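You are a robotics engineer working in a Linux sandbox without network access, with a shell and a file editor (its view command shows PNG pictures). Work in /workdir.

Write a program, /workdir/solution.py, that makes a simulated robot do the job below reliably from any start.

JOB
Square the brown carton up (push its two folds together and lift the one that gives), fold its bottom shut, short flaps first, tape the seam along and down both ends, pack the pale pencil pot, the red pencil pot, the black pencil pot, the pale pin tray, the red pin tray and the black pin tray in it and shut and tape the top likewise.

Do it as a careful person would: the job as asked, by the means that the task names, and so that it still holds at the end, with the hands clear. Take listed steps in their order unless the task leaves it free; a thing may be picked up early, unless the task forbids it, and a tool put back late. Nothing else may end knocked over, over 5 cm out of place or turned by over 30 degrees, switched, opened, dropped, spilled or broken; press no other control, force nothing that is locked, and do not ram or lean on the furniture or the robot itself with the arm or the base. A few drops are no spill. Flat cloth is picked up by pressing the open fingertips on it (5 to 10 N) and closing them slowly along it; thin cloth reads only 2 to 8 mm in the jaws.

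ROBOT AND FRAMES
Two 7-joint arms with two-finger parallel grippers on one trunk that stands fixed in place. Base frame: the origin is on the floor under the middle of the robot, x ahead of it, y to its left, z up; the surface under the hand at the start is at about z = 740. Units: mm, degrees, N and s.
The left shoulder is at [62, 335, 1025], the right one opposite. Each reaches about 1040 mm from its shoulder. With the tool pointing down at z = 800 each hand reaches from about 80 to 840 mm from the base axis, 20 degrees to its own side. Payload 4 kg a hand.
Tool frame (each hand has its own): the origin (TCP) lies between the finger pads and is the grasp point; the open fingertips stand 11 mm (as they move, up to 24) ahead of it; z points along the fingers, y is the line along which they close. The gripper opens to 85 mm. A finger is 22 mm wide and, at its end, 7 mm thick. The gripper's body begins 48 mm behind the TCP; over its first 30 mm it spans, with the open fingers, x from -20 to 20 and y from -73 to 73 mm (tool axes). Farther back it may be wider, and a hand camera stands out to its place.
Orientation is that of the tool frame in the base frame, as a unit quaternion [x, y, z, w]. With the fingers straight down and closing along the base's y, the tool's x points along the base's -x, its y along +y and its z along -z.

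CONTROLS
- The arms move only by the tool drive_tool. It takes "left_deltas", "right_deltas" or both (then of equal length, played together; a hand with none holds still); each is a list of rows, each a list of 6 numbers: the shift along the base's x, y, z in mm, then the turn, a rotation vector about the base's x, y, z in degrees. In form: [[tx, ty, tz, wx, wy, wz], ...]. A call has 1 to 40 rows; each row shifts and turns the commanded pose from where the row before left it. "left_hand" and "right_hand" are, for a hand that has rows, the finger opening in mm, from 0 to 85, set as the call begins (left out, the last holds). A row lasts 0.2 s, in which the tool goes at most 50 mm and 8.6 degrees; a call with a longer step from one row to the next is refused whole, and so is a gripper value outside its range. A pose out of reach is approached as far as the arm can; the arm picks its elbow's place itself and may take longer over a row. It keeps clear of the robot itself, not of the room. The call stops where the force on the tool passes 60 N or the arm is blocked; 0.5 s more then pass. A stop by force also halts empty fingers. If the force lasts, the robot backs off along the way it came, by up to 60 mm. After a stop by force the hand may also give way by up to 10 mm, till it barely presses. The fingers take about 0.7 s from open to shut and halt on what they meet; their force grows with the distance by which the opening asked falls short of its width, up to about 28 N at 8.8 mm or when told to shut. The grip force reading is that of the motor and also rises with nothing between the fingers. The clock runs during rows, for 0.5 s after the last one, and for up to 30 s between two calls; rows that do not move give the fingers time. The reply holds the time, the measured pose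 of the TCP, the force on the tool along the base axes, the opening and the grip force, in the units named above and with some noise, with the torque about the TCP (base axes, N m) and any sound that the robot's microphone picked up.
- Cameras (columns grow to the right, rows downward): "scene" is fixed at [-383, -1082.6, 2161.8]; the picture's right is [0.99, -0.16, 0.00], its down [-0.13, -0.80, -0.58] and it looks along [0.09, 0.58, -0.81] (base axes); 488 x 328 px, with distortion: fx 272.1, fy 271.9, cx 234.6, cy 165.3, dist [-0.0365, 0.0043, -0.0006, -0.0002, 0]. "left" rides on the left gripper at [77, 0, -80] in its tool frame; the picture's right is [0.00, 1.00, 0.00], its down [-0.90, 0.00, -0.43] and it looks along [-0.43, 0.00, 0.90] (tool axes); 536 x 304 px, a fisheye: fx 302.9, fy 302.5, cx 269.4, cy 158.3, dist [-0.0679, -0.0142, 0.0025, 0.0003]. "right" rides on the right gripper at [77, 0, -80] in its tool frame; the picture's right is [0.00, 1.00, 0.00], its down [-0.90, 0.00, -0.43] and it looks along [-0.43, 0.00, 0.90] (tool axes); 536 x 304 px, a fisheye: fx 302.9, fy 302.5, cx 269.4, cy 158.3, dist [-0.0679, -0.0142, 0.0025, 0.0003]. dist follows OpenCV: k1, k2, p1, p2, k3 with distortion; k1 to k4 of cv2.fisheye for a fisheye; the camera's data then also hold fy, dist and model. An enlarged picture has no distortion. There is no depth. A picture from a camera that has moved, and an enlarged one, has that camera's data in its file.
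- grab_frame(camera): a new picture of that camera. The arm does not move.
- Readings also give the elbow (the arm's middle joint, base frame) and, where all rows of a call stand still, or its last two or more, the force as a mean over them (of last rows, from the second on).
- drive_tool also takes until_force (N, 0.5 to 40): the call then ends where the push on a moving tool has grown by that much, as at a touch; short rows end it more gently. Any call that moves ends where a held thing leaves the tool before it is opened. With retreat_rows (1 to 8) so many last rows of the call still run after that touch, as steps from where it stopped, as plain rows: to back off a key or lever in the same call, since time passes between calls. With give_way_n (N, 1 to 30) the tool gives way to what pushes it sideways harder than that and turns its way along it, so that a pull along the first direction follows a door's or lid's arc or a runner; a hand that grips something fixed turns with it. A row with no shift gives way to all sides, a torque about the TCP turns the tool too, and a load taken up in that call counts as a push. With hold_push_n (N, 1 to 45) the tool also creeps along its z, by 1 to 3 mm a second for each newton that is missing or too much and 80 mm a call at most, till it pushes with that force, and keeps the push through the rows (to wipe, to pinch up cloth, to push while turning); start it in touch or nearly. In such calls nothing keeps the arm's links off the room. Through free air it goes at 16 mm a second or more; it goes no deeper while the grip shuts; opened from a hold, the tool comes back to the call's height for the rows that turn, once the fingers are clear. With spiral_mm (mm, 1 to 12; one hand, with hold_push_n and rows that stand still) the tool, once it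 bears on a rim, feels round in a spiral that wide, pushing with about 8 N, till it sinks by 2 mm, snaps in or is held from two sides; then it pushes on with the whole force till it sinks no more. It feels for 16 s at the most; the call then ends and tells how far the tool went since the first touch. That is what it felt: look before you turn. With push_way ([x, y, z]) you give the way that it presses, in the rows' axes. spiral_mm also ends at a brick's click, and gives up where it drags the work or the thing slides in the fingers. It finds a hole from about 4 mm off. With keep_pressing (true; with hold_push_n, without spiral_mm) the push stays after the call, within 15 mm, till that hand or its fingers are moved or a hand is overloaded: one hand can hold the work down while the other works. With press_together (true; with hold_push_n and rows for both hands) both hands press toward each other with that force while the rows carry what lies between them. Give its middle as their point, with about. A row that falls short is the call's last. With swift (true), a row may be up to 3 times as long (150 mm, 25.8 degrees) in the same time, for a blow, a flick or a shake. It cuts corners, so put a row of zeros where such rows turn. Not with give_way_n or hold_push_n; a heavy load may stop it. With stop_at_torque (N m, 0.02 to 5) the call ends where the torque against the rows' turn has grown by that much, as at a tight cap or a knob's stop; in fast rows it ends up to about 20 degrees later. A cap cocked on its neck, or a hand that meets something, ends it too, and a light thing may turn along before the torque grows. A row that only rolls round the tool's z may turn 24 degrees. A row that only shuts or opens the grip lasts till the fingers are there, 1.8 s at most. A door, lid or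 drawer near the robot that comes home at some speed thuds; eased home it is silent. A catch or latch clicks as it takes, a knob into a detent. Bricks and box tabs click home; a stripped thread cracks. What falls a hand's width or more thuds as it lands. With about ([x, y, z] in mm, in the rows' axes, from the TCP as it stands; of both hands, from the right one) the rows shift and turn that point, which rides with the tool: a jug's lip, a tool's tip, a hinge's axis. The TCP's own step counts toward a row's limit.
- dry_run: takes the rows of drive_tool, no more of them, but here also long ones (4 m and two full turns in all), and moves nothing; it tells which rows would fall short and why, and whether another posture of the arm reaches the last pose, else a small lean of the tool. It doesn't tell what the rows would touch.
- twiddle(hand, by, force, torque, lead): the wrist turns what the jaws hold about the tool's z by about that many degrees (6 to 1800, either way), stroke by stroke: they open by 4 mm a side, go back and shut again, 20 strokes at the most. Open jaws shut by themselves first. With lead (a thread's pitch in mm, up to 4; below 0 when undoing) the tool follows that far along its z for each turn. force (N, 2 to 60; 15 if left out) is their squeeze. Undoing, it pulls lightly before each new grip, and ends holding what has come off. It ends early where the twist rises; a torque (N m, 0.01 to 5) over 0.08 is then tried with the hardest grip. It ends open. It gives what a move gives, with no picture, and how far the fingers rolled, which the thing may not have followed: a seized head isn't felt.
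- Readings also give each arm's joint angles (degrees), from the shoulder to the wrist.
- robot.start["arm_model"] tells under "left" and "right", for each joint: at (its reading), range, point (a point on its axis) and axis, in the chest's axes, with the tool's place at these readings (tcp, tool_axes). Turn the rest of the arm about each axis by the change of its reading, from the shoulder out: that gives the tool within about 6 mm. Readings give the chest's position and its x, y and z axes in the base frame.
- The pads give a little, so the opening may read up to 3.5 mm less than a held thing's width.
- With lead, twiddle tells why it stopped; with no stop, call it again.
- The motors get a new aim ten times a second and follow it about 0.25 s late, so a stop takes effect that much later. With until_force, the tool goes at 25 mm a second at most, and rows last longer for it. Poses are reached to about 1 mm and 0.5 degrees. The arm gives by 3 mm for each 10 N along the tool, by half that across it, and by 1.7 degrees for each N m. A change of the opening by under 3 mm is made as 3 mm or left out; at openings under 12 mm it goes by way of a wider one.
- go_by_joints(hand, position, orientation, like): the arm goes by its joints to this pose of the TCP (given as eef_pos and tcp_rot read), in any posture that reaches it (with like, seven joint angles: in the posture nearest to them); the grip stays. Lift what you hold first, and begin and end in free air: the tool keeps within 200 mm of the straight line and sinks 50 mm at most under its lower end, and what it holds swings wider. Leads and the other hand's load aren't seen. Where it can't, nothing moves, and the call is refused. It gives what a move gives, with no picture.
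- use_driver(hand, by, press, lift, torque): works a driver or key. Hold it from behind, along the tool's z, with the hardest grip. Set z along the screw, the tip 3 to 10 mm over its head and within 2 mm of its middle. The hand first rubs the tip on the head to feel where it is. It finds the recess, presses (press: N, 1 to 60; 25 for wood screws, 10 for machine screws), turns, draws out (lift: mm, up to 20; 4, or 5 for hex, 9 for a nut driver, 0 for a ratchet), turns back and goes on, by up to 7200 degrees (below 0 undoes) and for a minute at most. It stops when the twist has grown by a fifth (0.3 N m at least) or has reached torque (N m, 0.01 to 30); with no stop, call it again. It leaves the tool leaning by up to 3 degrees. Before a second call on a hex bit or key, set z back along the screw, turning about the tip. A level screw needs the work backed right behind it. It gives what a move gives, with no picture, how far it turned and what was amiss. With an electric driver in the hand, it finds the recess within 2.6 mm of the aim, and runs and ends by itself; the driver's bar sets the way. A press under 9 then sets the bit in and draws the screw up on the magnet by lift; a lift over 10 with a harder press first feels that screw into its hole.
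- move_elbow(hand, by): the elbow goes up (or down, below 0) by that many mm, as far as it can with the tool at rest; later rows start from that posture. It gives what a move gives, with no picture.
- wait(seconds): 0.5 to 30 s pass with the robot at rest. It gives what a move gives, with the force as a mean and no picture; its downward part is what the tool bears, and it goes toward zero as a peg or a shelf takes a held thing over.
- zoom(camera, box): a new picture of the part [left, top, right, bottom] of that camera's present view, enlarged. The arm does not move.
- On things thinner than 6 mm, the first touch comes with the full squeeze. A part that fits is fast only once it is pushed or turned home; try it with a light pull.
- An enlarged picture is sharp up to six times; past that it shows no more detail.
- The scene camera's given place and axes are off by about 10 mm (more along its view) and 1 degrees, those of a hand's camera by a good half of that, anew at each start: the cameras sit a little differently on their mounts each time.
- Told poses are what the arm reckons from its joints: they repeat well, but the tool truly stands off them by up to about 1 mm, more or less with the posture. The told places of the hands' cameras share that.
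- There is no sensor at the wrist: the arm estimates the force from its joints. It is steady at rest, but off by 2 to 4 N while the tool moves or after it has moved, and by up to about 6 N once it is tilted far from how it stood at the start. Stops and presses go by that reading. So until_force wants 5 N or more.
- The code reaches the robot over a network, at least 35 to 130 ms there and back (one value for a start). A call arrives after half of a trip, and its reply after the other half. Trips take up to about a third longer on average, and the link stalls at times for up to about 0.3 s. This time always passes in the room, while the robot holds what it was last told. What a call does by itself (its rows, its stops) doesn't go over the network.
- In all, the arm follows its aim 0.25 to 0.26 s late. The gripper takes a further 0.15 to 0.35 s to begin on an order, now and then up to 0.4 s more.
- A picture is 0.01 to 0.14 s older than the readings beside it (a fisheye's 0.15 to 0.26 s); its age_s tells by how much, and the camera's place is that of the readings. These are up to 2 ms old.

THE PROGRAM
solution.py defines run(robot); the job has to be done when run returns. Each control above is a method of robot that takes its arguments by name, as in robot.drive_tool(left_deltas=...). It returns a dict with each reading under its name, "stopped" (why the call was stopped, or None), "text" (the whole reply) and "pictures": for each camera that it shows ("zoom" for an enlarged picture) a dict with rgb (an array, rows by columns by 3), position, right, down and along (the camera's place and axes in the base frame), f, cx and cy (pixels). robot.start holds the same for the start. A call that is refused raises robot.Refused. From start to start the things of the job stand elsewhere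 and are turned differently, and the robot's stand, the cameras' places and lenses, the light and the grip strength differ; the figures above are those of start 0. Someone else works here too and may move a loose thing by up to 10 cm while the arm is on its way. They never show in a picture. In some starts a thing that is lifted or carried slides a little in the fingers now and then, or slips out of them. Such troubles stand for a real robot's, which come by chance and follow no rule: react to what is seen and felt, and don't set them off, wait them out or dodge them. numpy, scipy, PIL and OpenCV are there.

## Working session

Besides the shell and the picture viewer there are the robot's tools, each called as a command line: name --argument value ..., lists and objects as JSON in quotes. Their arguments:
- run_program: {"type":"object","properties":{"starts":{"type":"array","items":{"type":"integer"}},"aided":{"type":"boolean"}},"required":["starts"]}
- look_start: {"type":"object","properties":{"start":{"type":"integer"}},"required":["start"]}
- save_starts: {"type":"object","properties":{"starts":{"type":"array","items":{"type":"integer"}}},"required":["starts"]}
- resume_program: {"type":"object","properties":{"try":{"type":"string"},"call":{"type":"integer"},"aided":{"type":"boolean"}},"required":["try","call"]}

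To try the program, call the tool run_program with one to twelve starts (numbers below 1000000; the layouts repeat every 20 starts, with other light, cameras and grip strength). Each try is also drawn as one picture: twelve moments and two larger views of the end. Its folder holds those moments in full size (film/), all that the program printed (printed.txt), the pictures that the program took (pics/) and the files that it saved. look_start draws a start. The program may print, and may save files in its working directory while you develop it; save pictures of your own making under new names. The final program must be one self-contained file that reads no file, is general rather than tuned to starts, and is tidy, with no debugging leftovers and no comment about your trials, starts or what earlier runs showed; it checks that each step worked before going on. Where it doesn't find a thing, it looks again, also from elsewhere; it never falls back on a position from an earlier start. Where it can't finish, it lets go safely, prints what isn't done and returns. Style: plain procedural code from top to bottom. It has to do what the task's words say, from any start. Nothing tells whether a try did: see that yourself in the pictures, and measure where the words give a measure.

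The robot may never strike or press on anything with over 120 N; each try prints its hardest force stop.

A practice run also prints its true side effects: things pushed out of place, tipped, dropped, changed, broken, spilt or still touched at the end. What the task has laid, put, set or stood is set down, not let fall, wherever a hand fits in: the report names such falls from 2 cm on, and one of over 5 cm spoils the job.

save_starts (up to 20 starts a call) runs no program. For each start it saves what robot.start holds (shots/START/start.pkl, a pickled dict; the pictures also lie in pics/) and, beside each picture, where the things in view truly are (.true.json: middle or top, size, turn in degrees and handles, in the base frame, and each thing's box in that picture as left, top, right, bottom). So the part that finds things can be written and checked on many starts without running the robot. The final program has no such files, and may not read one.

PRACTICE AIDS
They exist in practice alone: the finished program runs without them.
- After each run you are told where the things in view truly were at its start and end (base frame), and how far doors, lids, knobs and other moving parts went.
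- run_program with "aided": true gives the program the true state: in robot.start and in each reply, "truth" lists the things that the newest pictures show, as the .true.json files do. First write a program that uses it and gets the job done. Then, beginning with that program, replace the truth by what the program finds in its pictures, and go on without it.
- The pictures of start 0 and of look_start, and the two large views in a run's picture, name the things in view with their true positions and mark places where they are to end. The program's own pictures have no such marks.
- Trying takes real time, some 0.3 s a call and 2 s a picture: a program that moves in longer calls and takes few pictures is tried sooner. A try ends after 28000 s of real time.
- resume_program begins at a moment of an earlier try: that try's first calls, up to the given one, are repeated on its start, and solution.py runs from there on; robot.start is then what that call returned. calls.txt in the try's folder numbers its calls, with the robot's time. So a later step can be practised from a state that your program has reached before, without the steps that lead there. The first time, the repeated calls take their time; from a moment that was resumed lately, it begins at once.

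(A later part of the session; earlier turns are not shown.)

run_program --starts '[152,153,154,155,156,159,160,161,166,167,169,178]'

```text
start 152: the program ran to its end; ended at 1183 s after 451 calls; force stops 0; side effects: none; picture: runs/104_start152/film.png
truly, at the start (base frame, mm): brown carton middle [423.0, -205.0, 742.0], turned -90.0 degrees; pale pencil pot middle [300.0, 170.0, 775.0], turned -51.0 degrees; brown carton inside top [381.0, -205.0, 823.0], turned -90.0 degrees; red pencil pot middle [420.0, 203.0, 775.0], turned -122.0 degrees; black pencil pot middle [630.0, 108.0, 775.0], turned 86.0 degrees; pale pin tray middle [282.0, 19.0, 757.0], turned -173.0 degrees; red pin tray middle [406.0, -4.0, 757.0], turned 29.0 degrees; black pin tray middle [638.0, 0.0, 757.0], turned -55.0 degrees; brown carton left wall middle [423.0, -175.0, 748.0], turned to 2.0 degrees (shut 90.0, open 0.0); brown carton left top flap middle [508.0, -175.0, 748.0], turned to 0.0 degrees (shut 90.0, open 0.0); brown carton left bottom flap middle [338.0, -175.0, 748.0], turned to 0.0 degrees (shut 90.0, open 0.0); brown carton front top flap middle [512.0, -205.0, 742.0], turned to 0.0 degrees (shut 90.0, open 0.0); brown carton front bottom flap middle [334.0, -205.0, 742.0], turned to 0.0 degrees (shut 90.0, open 0.0); brown carton back wall middle [423.0, -365.0, 751.0], turned to 178.0 degrees (shut 90.0, open 0.0); brown carton back top flap middle [512.0, -365.0, 751.0], turned to 0.0 degrees (shut 90.0, open 0.0); brown carton back bottom flap middle [334.0, -365.0, 751.0], turned to 0.0 degrees (shut 90.0, open 0.0)
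truly, at the end (base frame, mm): brown carton middle [547.0, -326.0, 790.0], turned -80.0 degrees; peen hammer middle [328.0, 612.0, 788.0], turned -90.0 degrees; paper label middle [546.0, 620.0, 816.0], turned -90.0 degrees; red tape gun middle [443.0, -619.0, 769.0], turned 10.0 degrees; brown carton right top flap middle [479.0, -411.0, 834.0], turned to 90.0 degrees (shut 90.0, open 0.0); brown carton right wall middle [486.0, -451.0, 790.0], turned to 89.7 degrees (shut 90.0, open 0.0); label feeder middle [599.0, 620.0, 777.0], turned -90.0 degrees; brown carton back top flap middle [426.0, -349.0, 838.0], turned to 90.2 degrees (shut 90.0, open 0.0)
truly, parts that move: brown carton left wall turns from 90 (shut) to 0 (open) degrees: 2 at the start, 2 to 134.1 on the way, 89.7 at the end; brown carton left top flap turns from 90 (shut) to 0 (open) degrees: 0 at the start, 0 to 93.7 on the way, 89.9 at the end; brown carton left bottom flap turns from 90 (shut) to 0 (open) degrees: 0 at the start, 0 to 93.8 on the way, 89.7 at the end; brown carton front top flap turns from 90 (shut) to 0 (open) degrees: 0 at the start, -36.8 to 90.3 on the way, 90.2 at the end; brown carton front bottom flap turns from 90 (shut) to 0 (open) degrees: 0 at the start, 0 to 90.4 on the way, 90 at the end; brown carton back wall turns from 90 (shut) to 0 (open) degrees: 178 at the start, 45.9 to 178 on the way, 90.3 at the end; brown carton back top flap turns from 90 (shut) to 0 (open) degrees: 0 at the start, -39.5 to 90.5 on the way, 90.2 at the end; brown carton back bottom flap turns from 90 (shut) to 0 (open) degrees: 0 at the start, -3.9 to 90.3 on the way, 90 at the end

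start 153: the program ran to its end; ended at 1258 s after 489 calls; force stops 0; side effects: none; picture: runs/104_start153/film.png
truly, at the start (base frame, mm): brown carton middle [369.0, -77.0, 742.0], turned -78.0 degrees; pale pencil pot middle [414.0, 231.0, 775.0], turned 64.0 degrees; brown carton inside top [328.0, -86.0, 823.0], turned -78.0 degrees; red pencil pot middle [601.0, 335.0, 775.0], turned -49.0 degrees; black pencil pot middle [516.0, 229.0, 775.0], turned 90.0 degrees; pale pin tray middle [350.0, 115.0, 757.0], turned -107.0 degrees; red pin tray middle [477.0, 131.0, 757.0], turned -136.0 degrees; black pin tray middle [638.0, 198.0, 757.0], turned -10.0 degrees; brown carton left wall middle [362.0, -48.0, 748.0], turned to 2.0 degrees (shut 90.0, open 0.0); brown carton left top flap middle [445.0, -30.0, 748.0], turned to 0.0 degrees (shut 90.0, open 0.0); brown carton left bottom flap middle [279.0, -66.0, 748.0], turned to 0.0 degrees (shut 90.0, open 0.0); brown carton front top flap middle [456.0, -58.0, 742.0], turned to 0.0 degrees (shut 90.0, open 0.0); brown carton front bottom flap middle [282.0, -96.0, 742.0], turned to 0.0 degrees (shut 90.0, open 0.0); brown carton back wall middle [403.0, -234.0, 751.0], turned to 178.0 degrees (shut 90.0, open 0.0); brown carton back top flap middle [490.0, -215.0, 751.0], turned to 0.0 degrees (shut 90.0, open 0.0); brown carton back bottom flap middle [316.0, -252.0, 751.0], turned to 0.0 degrees (shut 90.0, open 0.0)
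truly, at the end (base frame, mm): brown carton middle [574.0, -170.0, 790.0], turned -69.0 degrees; peen hammer middle [328.0, 762.0, 788.0], turned -90.0 degrees
truly, parts that move: brown carton left wall turns from 90 (shut) to 0 (open) degrees: 2 at the start, 2 to 133.7 on the way, 89.2 at the end; brown carton left top flap turns from 90 (shut) to 0 (open) degrees: 0 at the start, 0 to 95 on the way, 90 at the end; brown carton left bottom flap turns from 90 (shut) to 0 (open) degrees: 0 at the start, 0 to 93.7 on the way, 89.7 at the end; brown carton front top flap turns from 90 (shut) to 0 (open) degrees: 0 at the start, -42.2 to 90.3 on the way, 90.3 at the end; brown carton front bottom flap turns from 90 (shut) to 0 (open) degrees: 0 at the start, 0 to 90.4 on the way, 90 at the end; brown carton back wall turns from 90 (shut) to 0 (open) degrees: 178 at the start, 46.3 to 178 on the way, 90.8 at the end; brown carton back top flap turns from 90 (shut) to 0 (open) degrees: 0 at the start, -36 to 90.5 on the way, 90.1 at the end; brown carton back bottom flap turns from 90 (shut) to 0 (open) degrees: 0 at the start, -3.4 to 90.3 on the way, 90 at the end

start 154: the program ran to its end; ended at 1270 s after 473 calls; force stops 0; side effects: none; picture: runs/104_start154/film.png
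truly, at the start (base frame, mm): brown carton middle [365.0, -180.0, 742.0], turned -98.0 degrees; pale pencil pot middle [258.0, 233.0, 775.0], turned 136.0 degrees; brown carton inside top [324.0, -173.0, 823.0], turned -98.0 degrees; red pencil pot middle [450.0, 117.0, 775.0], turned -104.0 degrees; black pencil pot middle [346.0, 183.0, 775.0], turned -20.0 degrees; pale pin tray middle [253.0, 109.0, 757.0], turned 95.0 degrees; red pin tray middle [434.0, 5.0, 757.0], turned -104.0 degrees; black pin tray middle [455.0, 245.0, 757.0], turned 73.0 degrees; leaflet middle [653.0, -150.0, 873.0], turned -87.0 degrees; brown carton left top flap middle [454.0, -162.0, 748.0], turned to 0.0 degrees (shut 90.0, open 0.0); brown carton front top flap middle [453.0, -193.0, 742.0], turned to 0.0 degrees (shut 90.0, open 0.0); brown carton back top flap middle [430.0, -351.0, 751.0], turned to 0.0 degrees (shut 90.0, open 0.0); brown carton left wall middle [370.0, -150.0, 748.0], turned to 2.0 degrees (shut 90.0, open 0.0); brown carton back wall middle [342.0, -338.0, 751.0], turned to 178.0 degrees (shut 90.0, open 0.0); brown carton left bottom flap middle [286.0, -137.0, 748.0], turned to 0.0 degrees (shut 90.0, open 0.0); brown carton front bottom flap middle [277.0, -166.0, 742.0], turned to 0.0 degrees (shut 90.0, open 0.0)
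truly, at the end (base frame, mm): brown carton middle [458.0, -382.0, 790.0], turned -89.0 degrees; paper label middle [496.0, 670.0, 816.0], turned -90.0 degrees; peen hammer middle [278.0, 662.0, 788.0], turned -90.0 degrees; brown carton right top flap middle [377.0, -454.0, 834.0], turned to 90.0 degrees (shut 90.0, open 0.0); brown carton right wall middle [377.0, -495.0, 790.0], turned to 89.8 degrees (shut 90.0, open 0.0); label feeder middle [549.0, 670.0, 777.0], turned -90.0 degrees; red tape gun middle [488.0, -583.0, 769.0], turned 21.0 degrees; brown carton back top flap middle [335.0, -383.0, 838.0], turned to 90.2 degrees (shut 90.0, open 0.0); brown carton front top flap middle [417.0, -382.0, 838.0], turned to 90.2 degrees (shut 90.0, open 0.0); brown carton back wall middle [294.0, -384.0, 790.0], turned to 90.2 degrees (shut 90.0, open 0.0)
truly, parts that move: brown carton left top flap turns from 90 (shut) to 0 (open) degrees: 0 at the start, 0 to 95 on the way, 90 at the end; brown carton front top flap turns from 90 (shut) to 0 (open) degrees: 0 at the start, -33.3 to 90.3 on the way, 90.2 at the end; brown carton back top flap turns from 90 (shut) to 0 (open) degrees: 0 at the start, -41.9 to 90.5 on the way, 90.2 at the end; brown carton left wall turns from 90 (shut) to 0 (open) degrees: 2 at the start, 2 to 133.8 on the way, 89.8 at the end; brown carton back wall turns from 90 (shut) to 0 (open) degrees: 178 at the start, 46.2 to 178 on the way, 90.2 at the end; brown carton left bottom flap turns from 90 (shut) to 0 (open) degrees: 0 at the start, 0 to 93.7 on the way, 89.7 at the end; brown carton front bottom flap turns from 90 (shut) to 0 (open) degrees: 0 at the start, 0 to 90.5 on the way, 90 at the end; brown carton back bottom flap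 turns from 90 (shut) to 0 (open) degrees: 0 at the start, -3.3 to 90.3 on the way, 90 at the end
Trouble while trying to fold its top shut: a long flap has not come down
Trouble while trying to fold its top shut: a long flap has not come down

start 155: the program ran to its end; ended at 1300 s after 483 calls; force stops 0; side effects: none; picture: runs/104_start155/film.png
truly, at the start (base frame, mm): brown carton middle [377.0, -258.0, 742.0], turned -64.0 degrees; pale pencil pot middle [299.0, 229.0, 775.0], turned 35.0 degrees; brown carton inside top [340.0, -277.0, 823.0], turned -64.0 degrees; red pencil pot middle [503.0, -16.0, 775.0], turned -103.0 degrees; black pencil pot middle [388.0, 210.0, 775.0], turned -118.0 degrees; pale pin tray middle [377.0, -39.0, 757.0], turned 48.0 degrees; red pin tray middle [580.0, 202.0, 757.0], turned -65.0 degrees; black pin tray middle [360.0, 101.0, 757.0], turned 144.0 degrees; brown carton left top flap middle [440.0, -194.0, 748.0], turned to 0.0 degrees (shut 90.0, open 0.0); brown carton front top flap middle [457.0, -219.0, 742.0], turned to 0.0 degrees (shut 90.0, open 0.0); brown carton back top flap middle [528.0, -363.0, 751.0], turned to 0.0 degrees (shut 90.0, open 0.0); brown carton left wall middle [364.0, -231.0, 748.0], turned to 2.0 degrees (shut 90.0, open 0.0); brown carton back wall middle [448.0, -402.0, 751.0], turned to 178.0 degrees (shut 90.0, open 0.0); leaflet middle [737.0, -213.0, 873.0], turned -82.0 degrees; brown carton left bottom flap middle [288.0, -269.0, 748.0], turned to 0.0 degrees (shut 90.0, open 0.0); brown carton front bottom flap middle [298.0, -298.0, 742.0], turned to 0.0 degrees (shut 90.0, open 0.0)
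truly, at the end (base frame, mm): brown carton middle [546.0, -324.0, 790.0], turned -79.0 degrees; peen hammer middle [328.0, 612.0, 788.0], turned -90.0 degrees; paper label middle [546.0, 620.0, 816.0], turned -90.0 degrees; red tape gun middle [465.0, -628.0, 769.0], turned 17.0 degrees; brown carton right top flap middle [480.0, -411.0, 834.0], turned to 89.9 degrees (shut 90.0, open 0.0); label feeder middle [599.0, 620.0, 777.0], turned -90.0 degrees; brown carton right wall middle [489.0, -451.0, 790.0], turned to 89.2 degrees (shut 90.0, open 0.0); brown carton back top flap middle [426.0, -350.0, 838.0], turned to 90.1 degrees (shut 90.0, open 0.0)
truly, parts that move: brown carton left top flap turns from 90 (shut) to 0 (open) degrees: 0 at the start, 0 to 95 on the way, 89.9 at the end; brown carton front top flap turns from 90 (shut) to 0 (open) degrees: 0 at the start, -39.2 to 90.3 on the way, 90.2 at the end; brown carton back top flap turns from 90 (shut) to 0 (open) degrees: 0 at the start, -38.3 to 90.5 on the way, 90.1 at the end; brown carton left wall turns from 90 (shut) to 0 (open) degrees: 2 at the start, 2 to 134.2 on the way, 89.2 at the end; brown carton back wall turns from 90 (shut) to 0 (open) degrees: 178 at the start, 45.8 to 178 on the way, 90.8 at the end; brown carton left bottom flap turns from 90 (shut) to 0 (open) degrees: 0 at the start, 0 to 93.7 on the way, 89.7 at the end; brown carton front bottom flap turns from 90 (shut) to 0 (open) degrees: 0 at the start, 0 to 90.4 on the way, 90 at the end; brown carton back bottom flap turns from 90 (shut) to 0 (open) degrees: 0 at the start, -4.2 to 90.3 on the way, 90 at the end
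Trouble while trying to tape its bottom: the tape gun has slipped out of the fingers

start 156: the program ran to its end; ended at 1155 s after 431 calls; force stops 0; side effects: none; picture: runs/104_start156/film.png
truly, at the start (base frame, mm): brown carton middle [423.0, -155.0, 742.0], turned -90.0 degrees; pale pencil pot middle [343.0, 135.0, 775.0], turned -144.0 degrees; brown carton inside top [381.0, -155.0, 823.0], turned -90.0 degrees; red pencil pot middle [409.0, 215.0, 775.0], turned 86.0 degrees; black pencil pot middle [516.0, 150.0, 775.0], turned -158.0 degrees; pale pin tray middle [343.0, 35.0, 757.0], turned 85.0 degrees; red pin tray middle [311.0, 266.0, 757.0], turned -67.0 degrees; black pin tray middle [468.0, 61.0, 757.0], turned 26.0 degrees; brown carton left wall middle [423.0, -125.0, 748.0], turned to 2.0 degrees (shut 90.0, open 0.0); brown carton left top flap middle [508.0, -125.0, 748.0], turned to 0.0 degrees (shut 90.0, open 0.0); brown carton left bottom flap middle [338.0, -125.0, 748.0], turned to 0.0 degrees (shut 90.0, open 0.0); brown carton front top flap middle [512.0, -155.0, 742.0], turned to 0.0 degrees (shut 90.0, open 0.0); brown carton front bottom flap middle [334.0, -155.0, 742.0], turned to 0.0 degrees (shut 90.0, open 0.0); brown carton back wall middle [423.0, -315.0, 751.0], turned to 178.0 degrees (shut 90.0, open 0.0); brown carton back top flap middle [512.0, -315.0, 751.0], turned to 0.0 degrees (shut 90.0, open 0.0); brown carton back bottom flap middle [334.0, -315.0, 751.0], turned to 0.0 degrees (shut 90.0, open 0.0)
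truly, at the end (base frame, mm): brown carton middle [543.0, -270.0, 790.0], turned -69.0 degrees; peen hammer middle [328.0, 662.0, 788.0], turned -90.0 degrees; paper label middle [546.0, 670.0, 816.0], turned -90.0 degrees; red tape gun middle [443.0, -569.0, 769.0], turned 10.0 degrees; label feeder middle [599.0, 670.0, 777.0], turned -90.0 degrees
truly, parts that move: brown carton left wall turns from 90 (shut) to 0 (open) degrees: 2 at the start, 2 to 134.2 on the way, 89.8 at the end; brown carton left top flap turns from 90 (shut) to 0 (open) degrees: 0 at the start, 0 to 94.2 on the way, 90 at the end; brown carton left bottom flap turns from 90 (shut) to 0 (open) degrees: 0 at the start, 0 to 93.3 on the way, 89.7 at the end; brown carton front top flap turns from 90 (shut) to 0 (open) degrees: 0 at the start, -38.1 to 90.3 on the way, 90.3 at the end; brown carton front bottom flap turns from 90 (shut) to 0 (open) degrees: 0 at the start, 0 to 90.4 on the way, 90 at the end; brown carton back wall turns from 90 (shut) to 0 (open) degrees: 178 at the start, 45.8 to 178 on the way, 90.2 at the end; brown carton back top flap turns from 90 (shut) to 0 (open) degrees: 0 at the start, -39.5 to 90.5 on the way, 90 at the end; brown carton back bottom flap turns from 90 (shut) to 0 (open) degrees: 0 at the start, -4 to 90.3 on the way, 90 at the end

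start 159: the program ran to its end; ended at 1134 s after 437 calls; force stops 0; side effects: none; picture: runs/104_start159/film.png
truly, at the start (base frame, mm): brown carton middle [399.0, -247.0, 742.0], turned -106.0 degrees; pale pencil pot middle [526.0, 191.0, 775.0], turned -63.0 degrees; brown carton inside top [358.0, -236.0, 823.0], turned -106.0 degrees; red pencil pot middle [348.0, 62.0, 775.0], turned -94.0 degrees; black pencil pot middle [412.0, -35.0, 775.0], turned -96.0 degrees; pale pin tray middle [311.0, -55.0, 757.0], turned -6.0 degrees; red pin tray middle [487.0, 53.0, 757.0], turned 83.0 degrees; black pin tray middle [635.0, -64.0, 757.0], turned 103.0 degrees; brown carton back top flap middle [440.0, -426.0, 751.0], turned to 0.0 degrees (shut 90.0, open 0.0); brown carton back wall middle [355.0, -401.0, 751.0], turned to 178.0 degrees (shut 90.0, open 0.0); brown carton front top flap middle [484.0, -272.0, 742.0], turned to 0.0 degrees (shut 90.0, open 0.0); brown carton left top flap middle [489.0, -242.0, 748.0], turned to 0.0 degrees (shut 90.0, open 0.0); brown carton left wall middle [407.0, -218.0, 748.0], turned to 2.0 degrees (shut 90.0, open 0.0); leaflet middle [680.0, -397.0, 873.0], turned -99.0 degrees; brown carton back bottom flap middle [270.0, -377.0, 751.0], turned to 0.0 degrees (shut 90.0, open 0.0); brown carton left bottom flap middle [325.0, -195.0, 748.0], turned to 0.0 degrees (shut 90.0, open 0.0)
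truly, at the end (base frame, mm): brown carton middle [492.0, -380.0, 790.0], turned -89.0 degrees; peen hammer middle [328.0, 562.0, 788.0], turned -90.0 degrees; brown carton right top flap middle [411.0, -453.0, 834.0], turned to 90.0 degrees (shut 90.0, open 0.0); red tape gun middle [479.0, -720.0, 769.0], turned -2.0 degrees; paper label middle [546.0, 570.0, 816.0], turned -90.0 degrees; brown carton right wall middle [412.0, -493.0, 790.0], turned to 89.4 degrees (shut 90.0, open 0.0); brown carton back top flap middle [369.0, -383.0, 838.0], turned to 90.1 degrees (shut 90.0, open 0.0); brown carton front top flap middle [452.0, -380.0, 838.0], turned to 90.3 degrees (shut 90.0, open 0.0); label feeder middle [599.0, 570.0, 777.0], turned -90.0 degrees; brown carton back wall middle [329.0, -383.0, 790.0], turned to 90.6 degrees (shut 90.0, open 0.0)
truly, parts that move: brown carton back top flap turns from 90 (shut) to 0 (open) degrees: 0 at the start, -41.7 to 90.4 on the way, 90.1 at the end; brown carton back wall turns from 90 (shut) to 0 (open) degrees: 178 at the start, 46 to 178 on the way, 90.6 at the end; brown carton front top flap turns from 90 (shut) to 0 (open) degrees: 0 at the start, -34.4 to 90.3 on the way, 90.3 at the end; brown carton left top flap turns from 90 (shut) to 0 (open) degrees: 0 at the start, 0 to 92.4 on the way, 90 at the end; brown carton left wall turns from 90 (shut) to 0 (open) degrees: 2 at the start, 2 to 134 on the way, 89.4 at the end; brown carton back bottom flap turns from 90 (shut) to 0 (open) degrees: 0 at the start, -2.9 to 90.3 on the way, 90 at the end; brown carton left bottom flap turns from 90 (shut) to 0 (open) degrees: 0 at the start, 0 to 93.5 on the way, 89.7 at the end; brown carton front bottom flap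 turns from 90 (shut) to 0 (open) degrees: 0 at the start, 0 to 90.5 on the way, 90 at the end
Trouble while trying to pack the red pin tray: the red pin tray is no longer under the hand

start 160: the program ran to its end; ended at 1130 s after 430 calls; force stops 0; side effects: none; picture: runs/104_start160/film.png
truly, at the start (base frame, mm): brown carton middle [473.0, -307.0, 742.0], turned -105.0 degrees; pale pencil pot middle [357.0, 175.0, 775.0], turned 55.0 degrees; brown carton inside top [432.0, -296.0, 823.0], turned -105.0 degrees; red pencil pot middle [357.0, 45.0, 775.0], turned -108.0 degrees; black pencil pot middle [603.0, 117.0, 775.0], turned -4.0 degrees; pale pin tray middle [345.0, -67.0, 757.0], turned -99.0 degrees; red pin tray middle [484.0, -78.0, 757.0], turned -170.0 degrees; black pin tray middle [511.0, 44.0, 757.0], turned -16.0 degrees; brown carton left wall middle [481.0, -278.0, 748.0], turned to 2.0 degrees (shut 90.0, open 0.0); brown carton left bottom flap middle [399.0, -256.0, 748.0], turned to 0.0 degrees (shut 90.0, open 0.0); brown carton front bottom flap middle [387.0, -284.0, 742.0], turned to 0.0 degrees (shut 90.0, open 0.0); brown carton left top flap middle [563.0, -301.0, 748.0], turned to 0.0 degrees (shut 90.0, open 0.0); brown carton front top flap middle [558.0, -331.0, 742.0], turned to 0.0 degrees (shut 90.0, open 0.0); brown carton back wall middle [431.0, -462.0, 751.0], turned to 178.0 degrees (shut 90.0, open 0.0); brown carton back bottom flap middle [345.0, -438.0, 751.0], turned to 0.0 degrees (shut 90.0, open 0.0); brown carton back top flap middle [516.0, -485.0, 751.0], turned to 0.0 degrees (shut 90.0, open 0.0)
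truly, at the end (base frame, mm): brown carton middle [552.0, -331.0, 790.0], turned -80.0 degrees; peen hammer middle [328.0, 562.0, 788.0], turned -90.0 degrees; red tape gun middle [448.0, -702.0, 769.0], turned 24.0 degrees; paper label middle [546.0, 570.0, 816.0], turned -90.0 degrees; brown carton right top flap middle [483.0, -416.0, 834.0], turned to 90.0 degrees (shut 90.0, open 0.0); brown carton right wall middle [491.0, -456.0, 790.0], turned to 89.0 degrees (shut 90.0, open 0.0); label feeder middle [599.0, 570.0, 777.0], turned -90.0 degrees; brown carton back top flap middle [431.0, -354.0, 838.0], turned to 90.1 degrees (shut 90.0, open 0.0)
truly, parts that move: brown carton left wall turns from 90 (shut) to 0 (open) degrees: 2 at the start, 2 to 134.2 on the way, 89 at the end; brown carton left bottom flap turns from 90 (shut) to 0 (open) degrees: 0 at the start, 0 to 93.8 on the way, 89.7 at the end; brown carton front bottom flap turns from 90 (shut) to 0 (open) degrees: 0 at the start, 0 to 90.4 on the way, 90 at the end; brown carton left top flap turns from 90 (shut) to 0 (open) degrees: 0 at the start, 0 to 93.8 on the way, 89.9 at the end; brown carton front top flap turns from 90 (shut) to 0 (open) degrees: 0 at the start, -37.5 to 90.3 on the way, 90.2 at the end; brown carton back wall turns from 90 (shut) to 0 (open) degrees: 178 at the start, 45.8 to 178 on the way, 91 at the end; brown carton back bottom flap turns from 90 (shut) to 0 (open) degrees: 0 at the start, -4.1 to 90.3 on the way, 90 at the end; brown carton back top flap turns from 90 (shut) to 0 (open) degrees: 0 at the start, -39.4 to 90.4 on the way, 90.1 at the end

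start 161: the program ran to its end; ended at 1151 s after 436 calls; force stops 0; side effects: none; picture: runs/104_start161/film.png
truly, at the start (base frame, mm): brown carton middle [588.0, -225.0, 742.0], turned -105.0 degrees; pale pencil pot middle [438.0, 32.0, 775.0], turned 101.0 degrees; brown carton inside top [547.0, -214.0, 823.0], turned -105.0 degrees; red pencil pot middle [495.0, 208.0, 775.0], turned -172.0 degrees; black pencil pot middle [534.0, 116.0, 775.0], turned -140.0 degrees; pale pin tray middle [388.0, -104.0, 757.0], turned -43.0 degrees; red pin tray middle [405.0, 199.0, 757.0], turned -129.0 degrees; black pin tray middle [572.0, 11.0, 757.0], turned -171.0 degrees; brown carton front bottom flap middle [502.0, -202.0, 742.0], turned to 0.0 degrees (shut 90.0, open 0.0); brown carton left bottom flap middle [513.0, -174.0, 748.0], turned to 0.0 degrees (shut 90.0, open 0.0); brown carton back bottom flap middle [461.0, -356.0, 751.0], turned to 0.0 degrees (shut 90.0, open 0.0); brown carton left wall middle [595.0, -195.0, 748.0], turned to 2.0 degrees (shut 90.0, open 0.0); brown carton back wall middle [547.0, -379.0, 751.0], turned to 178.0 degrees (shut 90.0, open 0.0); brown carton left top flap middle [678.0, -217.0, 748.0], turned to 0.0 degrees (shut 90.0, open 0.0); brown carton front top flap middle [674.0, -247.0, 742.0], turned to 0.0 degrees (shut 90.0, open 0.0); brown carton back top flap middle [633.0, -402.0, 751.0], turned to 0.0 degrees (shut 90.0, open 0.0)
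truly, at the end (base frame, mm): brown carton middle [564.0, -325.0, 790.0], turned -80.0 degrees; peen hammer middle [378.0, 612.0, 788.0], turned -90.0 degrees; paper label middle [596.0, 620.0, 816.0], turned -90.0 degrees; red tape gun middle [544.0, -652.0, 769.0], turned 35.0 degrees; brown carton right top flap middle [495.0, -410.0, 834.0], turned to 90.0 degrees (shut 90.0, open 0.0); brown carton right wall middle [503.0, -450.0, 790.0], turned to 89.2 degrees (shut 90.0, open 0.0)
truly, parts that move: brown carton front bottom flap turns from 90 (shut) to 0 (open) degrees: 0 at the start, 0 to 90.4 on the way, 90 at the end; brown carton left bottom flap turns from 90 (shut) to 0 (open) degrees: 0 at the start, 0 to 93.7 on the way, 89.7 at the end; brown carton back bottom flap turns from 90 (shut) to 0 (open) degrees: 0 at the start, -3.2 to 90.3 on the way, 90 at the end; brown carton left wall turns from 90 (shut) to 0 (open) degrees: 2 at the start, 2 to 134.5 on the way, 89.2 at the end; brown carton back wall turns from 90 (shut) to 0 (open) degrees: 178 at the start, 45.5 to 178 on the way, 90.8 at the end; brown carton left top flap turns from 90 (shut) to 0 (open) degrees: 0 at the start, 0 to 94.1 on the way, 90 at the end; brown carton front top flap turns from 90 (shut) to 0 (open) degrees: 0 at the start, -38.6 to 90.3 on the way, 90.2 at the end; brown carton back top flap turns from 90 (shut) to 0 (open) degrees: 0 at the start, -37.9 to 90.5 on the way, 90.1 at the end

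start 166: the program ran to its end; ended at 1282 s after 495 calls; force stops 0; side effects: none; picture: runs/104_start166/film.png
truly, at the start (base frame, mm): brown carton middle [554.0, -135.0, 742.0], turned -114.0 degrees; pale pencil pot middle [470.0, 316.0, 775.0], turned 123.0 degrees; brown carton inside top [516.0, -118.0, 823.0], turned -114.0 degrees; red pencil pot middle [593.0, 303.0, 775.0], turned 141.0 degrees; black pencil pot middle [425.0, 182.0, 775.0], turned 172.0 degrees; pale pin tray middle [428.0, 88.0, 757.0], turned 42.0 degrees; red pin tray middle [537.0, 163.0, 757.0], turned 21.0 degrees; black pin tray middle [748.0, 122.0, 757.0], turned 135.0 degrees; brown carton left bottom flap middle [489.0, -73.0, 748.0], turned to 0.0 degrees (shut 90.0, open 0.0); brown carton front bottom flap middle [473.0, -99.0, 742.0], turned to 0.0 degrees (shut 90.0, open 0.0); brown carton left wall middle [567.0, -108.0, 748.0], turned to 2.0 degrees (shut 90.0, open 0.0); brown carton back bottom flap middle [407.0, -244.0, 751.0], turned to 0.0 degrees (shut 90.0, open 0.0); brown carton back wall middle [488.0, -281.0, 751.0], turned to 178.0 degrees (shut 90.0, open 0.0); brown carton left top flap middle [644.0, -143.0, 748.0], turned to 0.0 degrees (shut 90.0, open 0.0); brown carton front top flap middle [635.0, -172.0, 742.0], turned to 0.0 degrees (shut 90.0, open 0.0); brown carton back top flap middle [569.0, -318.0, 751.0], turned to 0.0 degrees (shut 90.0, open 0.0)
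truly, at the end (base frame, mm): brown carton middle [566.0, -249.0, 790.0], turned -70.0 degrees; peen hammer middle [428.0, 712.0, 788.0], turned -90.0 degrees; paper label middle [646.0, 720.0, 816.0], turned -90.0 degrees; red tape gun middle [575.0, -556.0, 769.0], turned 17.0 degrees
truly, parts that move: brown carton left bottom flap turns from 90 (shut) to 0 (open) degrees: 0 at the start, 0 to 93.3 on the way, 89.7 at the end; brown carton front bottom flap turns from 90 (shut) to 0 (open) degrees: 0 at the start, 0 to 90.4 on the way, 90 at the end; brown carton left wall turns from 90 (shut) to 0 (open) degrees: 2 at the start, 2 to 134.3 on the way, 89.5 at the end; brown carton back bottom flap turns from 90 (shut) to 0 (open) degrees: 0 at the start, -3.8 to 90.3 on the way, 90 at the end; brown carton back wall turns from 90 (shut) to 0 (open) degrees: 178 at the start, 45.7 to 178 on the way, 90.5 at the end; brown carton left top flap turns from 90 (shut) to 0 (open) degrees: 0 at the start, 0 to 94.4 on the way, 90 at the end; brown carton front top flap turns from 90 (shut) to 0 (open) degrees: 0 at the start, -33.7 to 90.3 on the way, 90.3 at the end; brown carton back top flap turns from 90 (shut) to 0 (open) degrees: 0 at the start, -42.3 to 90.5 on the way, 90.1 at the end
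Trouble while trying to pack the pale pin tray: the pale pin tray is no longer under the hand

start 167: the program ran to its end; ended at 1205 s after 453 calls; force stops 0; side effects: none; picture: runs/104_start167/film.png
truly, at the start (base frame, mm): brown carton middle [349.0, -135.0, 742.0], turned -73.0 degrees; pale pencil pot middle [384.0, 294.0, 775.0], turned -53.0 degrees; brown carton inside top [308.0, -147.0, 823.0], turned -73.0 degrees; red pencil pot middle [576.0, 346.0, 775.0], turned -66.0 degrees; black pencil pot middle [497.0, 120.0, 775.0], turned 90.0 degrees; pale pin tray middle [399.0, 75.0, 757.0], turned -81.0 degrees; red pin tray middle [339.0, 194.0, 757.0], turned -88.0 degrees; black pin tray middle [618.0, 173.0, 757.0], turned 113.0 degrees; brown carton left top flap middle [421.0, -81.0, 748.0], turned to 0.0 degrees (shut 90.0, open 0.0); brown carton front top flap middle [434.0, -109.0, 742.0], turned to 0.0 degrees (shut 90.0, open 0.0); brown carton left wall middle [340.0, -106.0, 748.0], turned to 2.0 degrees (shut 90.0, open 0.0); brown carton back top flap middle [480.0, -262.0, 751.0], turned to 0.0 degrees (shut 90.0, open 0.0); brown carton back wall middle [395.0, -288.0, 751.0], turned to 178.0 degrees (shut 90.0, open 0.0); brown carton left bottom flap middle [259.0, -130.0, 748.0], turned to 0.0 degrees (shut 90.0, open 0.0); brown carton front bottom flap middle [264.0, -160.0, 742.0], turned to 0.0 degrees (shut 90.0, open 0.0); leaflet middle [761.0, -166.0, 873.0], turned -94.0 degrees
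truly, at the end (base frame, mm): brown carton middle [514.0, -274.0, 790.0], turned -70.0 degrees; peen hammer middle [328.0, 712.0, 788.0], turned -90.0 degrees; red tape gun middle [550.0, -546.0, 769.0], turned 8.0 degrees; brown carton right top flap middle [462.0, -370.0, 834.0], turned to 90.0 degrees (shut 90.0, open 0.0); brown carton right wall middle [476.0, -408.0, 790.0], turned to 89.1 degrees (shut 90.0, open 0.0)
truly, parts that move: brown carton left top flap turns from 90 (shut) to 0 (open) degrees: 0 at the start, 0 to 95.5 on the way, 90 at the end; brown carton front top flap turns from 90 (shut) to 0 (open) degrees: 0 at the start, -42.8 to 90.3 on the way, 90.3 at the end; brown carton left wall turns from 90 (shut) to 0 (open) degrees: 2 at the start, 2 to 134.3 on the way, 89.1 at the end; brown carton back top flap turns from 90 (shut) to 0 (open) degrees: 0 at the start, -34.2 to 90.5 on the way, 90.1 at the end; brown carton back wall turns from 90 (shut) to 0 (open) degrees: 178 at the start, 45.7 to 178 on the way, 90.9 at the end; brown carton left bottom flap turns from 90 (shut) to 0 (open) degrees: 0 at the start, 0 to 93.4 on the way, 89.7 at the end; brown carton front bottom flap turns from 90 (shut) to 0 (open) degrees: 0 at the start, 0 to 90.4 on the way, 90 at the end; brown carton back bottom flap turns from 90 (shut) to 0 (open) degrees: 0 at the start, -3.6 to 90.3 on the way, 90 at the end

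start 169: the program ran to its end; ended at 1253 s after 493 calls; force stops 0; side effects: none; picture: runs/104_start169/film.png
truly, at the start (base frame, mm): brown carton middle [408.0, -76.0, 742.0], turned -70.0 degrees; pale pencil pot middle [529.0, 251.0, 775.0], turned -121.0 degrees; brown carton inside top [368.0, -90.0, 823.0], turned -70.0 degrees; red pencil pot middle [540.0, 159.0, 775.0], turned -42.0 degrees; black pencil pot middle [695.0, 232.0, 775.0], turned -80.0 degrees; pale pin tray middle [349.0, 112.0, 757.0], turned 173.0 degrees; red pin tray middle [361.0, 202.0, 757.0], turned -169.0 degrees; black pin tray middle [451.0, 362.0, 757.0], turned 76.0 degrees; brown carton left top flap middle [478.0, -19.0, 748.0], turned to 0.0 degrees (shut 90.0, open 0.0); brown carton left wall middle [398.0, -48.0, 748.0], turned to 2.0 degrees (shut 90.0, open 0.0); brown carton front top flap middle [492.0, -46.0, 742.0], turned to 0.0 degrees (shut 90.0, open 0.0); brown carton left bottom flap middle [318.0, -76.0, 748.0], turned to 0.0 degrees (shut 90.0, open 0.0); brown carton front bottom flap middle [324.0, -106.0, 742.0], turned to 0.0 degrees (shut 90.0, open 0.0); brown carton back top flap middle [545.0, -197.0, 751.0], turned to 0.0 degrees (shut 90.0, open 0.0); brown carton back wall middle [462.0, -227.0, 751.0], turned to 178.0 degrees (shut 90.0, open 0.0); brown carton back bottom flap middle [378.0, -257.0, 751.0], turned to 0.0 degrees (shut 90.0, open 0.0)
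truly, at the end (base frame, mm): brown carton middle [514.0, -215.0, 790.0], turned -70.0 degrees; peen hammer middle [378.0, 762.0, 788.0], turned -90.0 degrees
truly, parts that move: brown carton left top flap turns from 90 (shut) to 0 (open) degrees: 0 at the start, 0 to 94.4 on the way, 90 at the end; brown carton left wall turns from 90 (shut) to 0 (open) degrees: 2 at the start, 2 to 133.9 on the way, 89.8 at the end; brown carton front top flap turns from 90 (shut) to 0 (open) degrees: 0 at the start, -42.1 to 90.3 on the way, 90.3 at the end; brown carton left bottom flap turns from 90 (shut) to 0 (open) degrees: 0 at the start, 0 to 93.5 on the way, 89.7 at the end; brown carton front bottom flap turns from 90 (shut) to 0 (open) degrees: 0 at the start, 0 to 90.4 on the way, 90 at the end; brown carton back top flap turns from 90 (shut) to 0 (open) degrees: 0 at the start, -35.4 to 90.5 on the way, 90.2 at the end; brown carton back wall turns from 90 (shut) to 0 (open) degrees: 178 at the start, 46.1 to 178 on the way, 90.2 at the end; brown carton back bottom flap turns from 90 (shut) to 0 (open) degrees: 0 at the start, -3.9 to 90.3 on the way, 90 at the end

start 178: the program ran to its end; ended at 1264 s after 468 calls; force stops 0; side effects: none; picture: runs/104_start178/film.png
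truly, at the start (base frame, mm): brown carton middle [448.0, -280.0, 742.0], turned -71.0 degrees; pale pencil pot middle [447.0, 100.0, 775.0], turned -102.0 degrees; brown carton inside top [408.0, -294.0, 823.0], turned -71.0 degrees; red pencil pot middle [367.0, -93.0, 775.0], turned 169.0 degrees; black pencil pot middle [351.0, 47.0, 775.0], turned 20.0 degrees; pale pin tray middle [590.0, 93.0, 757.0], turned 57.0 degrees; red pin tray middle [460.0, -11.0, 757.0], turned 166.0 degrees; black pin tray middle [627.0, -114.0, 757.0], turned -147.0 degrees; brown carton back wall middle [501.0, -430.0, 751.0], turned to 178.0 degrees (shut 90.0, open 0.0); brown carton back bottom flap middle [417.0, -460.0, 751.0], turned to 0.0 degrees (shut 90.0, open 0.0); brown carton back top flap middle [584.0, -401.0, 751.0], turned to 0.0 degrees (shut 90.0, open 0.0); brown carton left wall middle [438.0, -251.0, 748.0], turned to 2.0 degrees (shut 90.0, open 0.0); brown carton front bottom flap middle [364.0, -309.0, 742.0], turned to 0.0 degrees (shut 90.0, open 0.0); brown carton front top flap middle [532.0, -250.0, 742.0], turned to 0.0 degrees (shut 90.0, open 0.0); brown carton left bottom flap middle [358.0, -279.0, 748.0], turned to 0.0 degrees (shut 90.0, open 0.0); brown carton left top flap middle [518.0, -223.0, 748.0], turned to 0.0 degrees (shut 90.0, open 0.0)
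truly, at the end (base frame, mm): brown carton middle [556.0, -326.0, 790.0], turned -81.0 degrees; peen hammer middle [378.0, 562.0, 788.0], turned -90.0 degrees; paper label middle [596.0, 570.0, 816.0], turned -90.0 degrees; brown carton right top flap middle [486.0, -412.0, 834.0], turned to 90.0 degrees (shut 90.0, open 0.0); brown carton right wall middle [494.0, -452.0, 790.0], turned to 87.9 degrees (shut 90.0, open 0.0); brown carton back top flap middle [436.0, -351.0, 838.0], turned to 90.1 degrees (shut 90.0, open 0.0)
truly, parts that move: brown carton back wall turns from 90 (shut) to 0 (open) degrees: 178 at the start, 46.5 to 178 on the way, 92.1 at the end; brown carton back bottom flap turns from 90 (shut) to 0 (open) degrees: 0 at the start, -4.2 to 90.3 on the way, 90 at the end; brown carton back top flap turns from 90 (shut) to 0 (open) degrees: 0 at the start, -35.5 to 90.4 on the way, 90.1 at the end; brown carton left wall turns from 90 (shut) to 0 (open) degrees: 2 at the start, 2 to 133.5 on the way, 87.9 at the end; brown carton front bottom flap turns from 90 (shut) to 0 (open) degrees: 0 at the start, 0 to 90.4 on the way, 90 at the end; brown carton front top flap turns from 90 (shut) to 0 (open) degrees: 0 at the start, -40.4 to 90.3 on the way, 90.2 at the end; brown carton left bottom flap turns from 90 (shut) to 0 (open) degrees: 0 at the start, 0 to 94.1 on the way, 89.7 at the end; brown carton left top flap turns from 90 (shut) to 0 (open) degrees: 0 at the start, 0 to 94.4 on the way, 89.9 at the end
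Trouble while trying to pack the red pencil pot: the fingers missed the red pencil pot
```

```bash
cd /workdir && rm -f w/c1.png w/c2.png; python3 w/chk.py 104_start152 104_start153 104_start154 104_start155 104_start156 104_start159 && cp w/o.png w/c1.png; python3 w/chk.py 104_start160 104_start161 104_start166 104_start167 104_start169 104_start178 && cp w/o.png w/c2.png; md5sum solution.py w/sol_C.py; grep -n "truth\|report(\|open(\|pickle\|imwrite" solution.py; tail -n +1 runs/104_*/printed.txt
```

```text
feca48e41a0b0ac0315b4d125f6c4187  solution.py
feca48e41a0b0ac0315b4d125f6c4187  w/sol_C.py
==> runs/104_start152/printed.txt <==

==> runs/104_start153/printed.txt <==

==> runs/104_start154/printed.txt <==
Trouble while trying to fold its top shut: a long flap has not come down
Trouble while trying to fold its top shut: a long flap has not come down

==> runs/104_start155/printed.txt <==
Trouble while trying to tape its bottom: the tape gun has slipped out of the fingers

==> runs/104_start156/printed.txt <==

==> runs/104_start159/printed.txt <==
Trouble while trying to pack the red pin tray: the red pin tray is no longer under the hand

==> runs/104_start160/printed.txt <==

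==> runs/104_start161/printed.txt <==

==> runs/104_start166/printed.txt <==
Trouble while trying to pack the pale pin tray: the pale pin tray is no longer under the hand

==> runs/104_start167/printed.txt <==

==> runs/104_start169/printed.txt <==

==> runs/104_start178/printed.txt <==
Trouble while trying to pack the red pencil pot: the fingers missed the red pencil pot
```

View /workdir/w/c1.png

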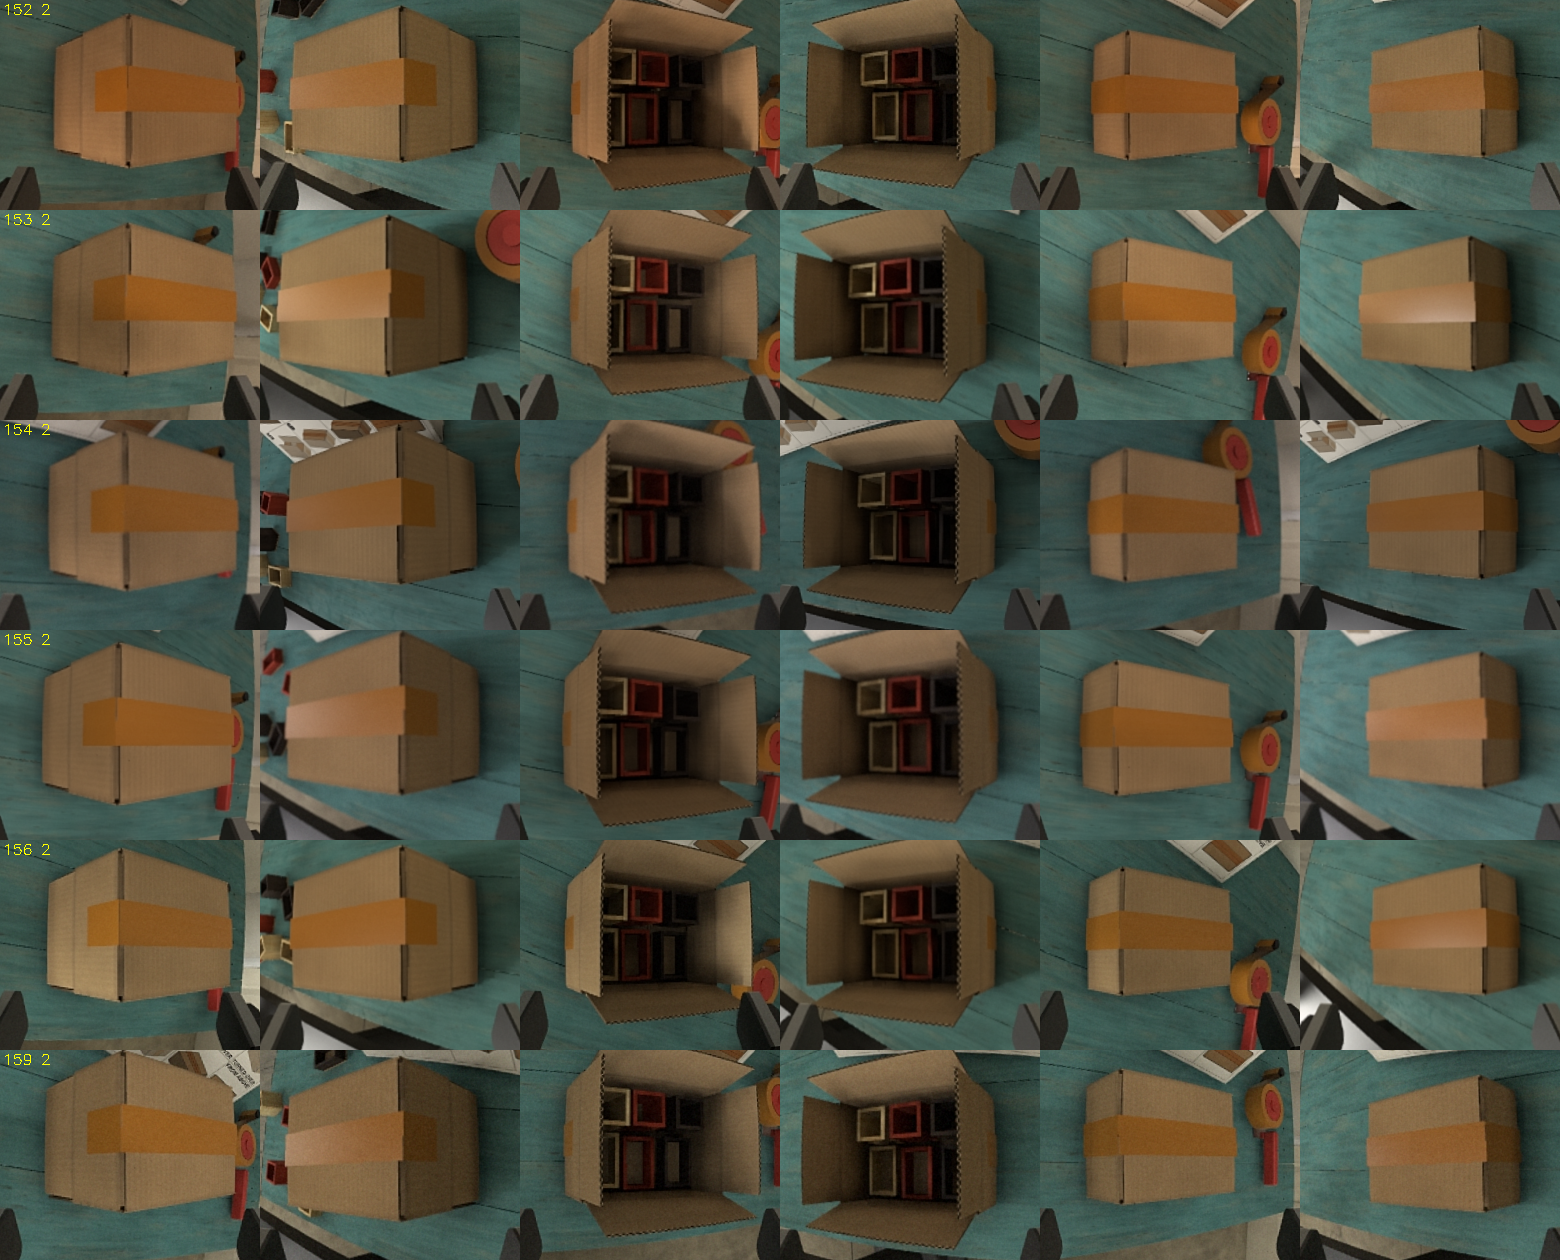

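View /workdir/w/c2.png

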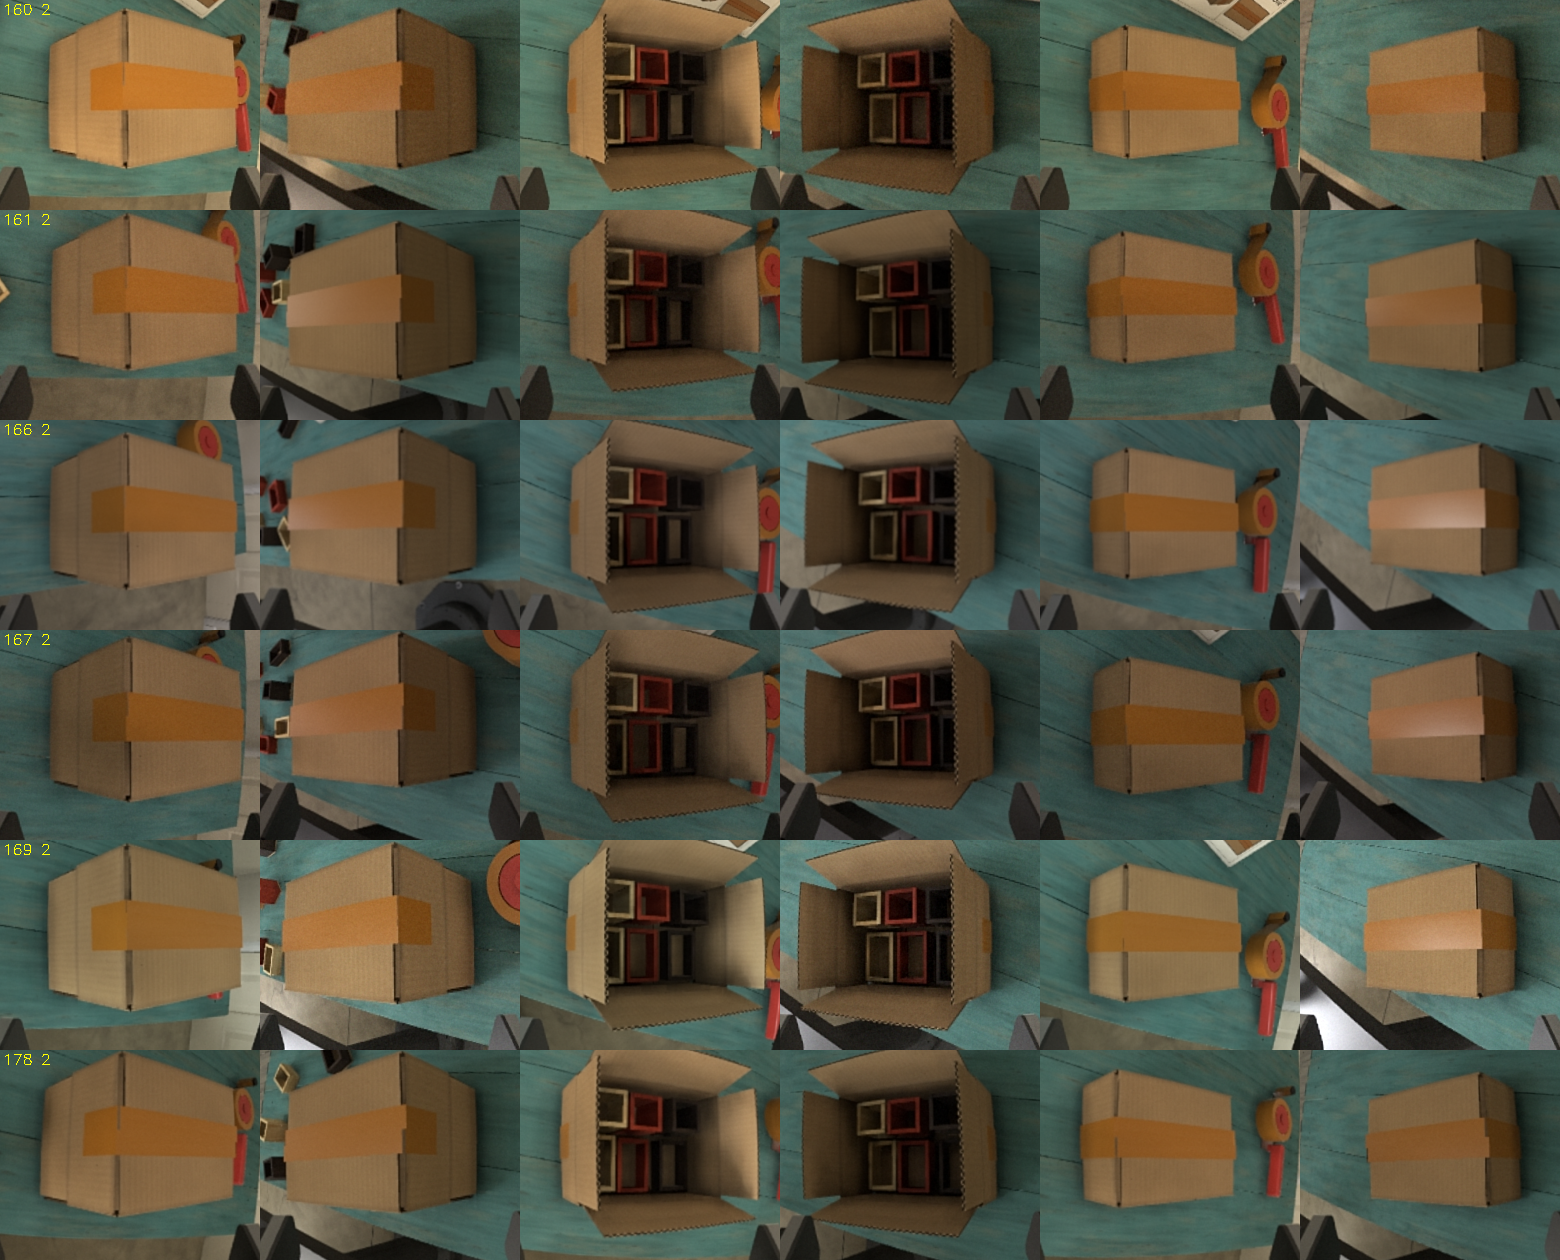

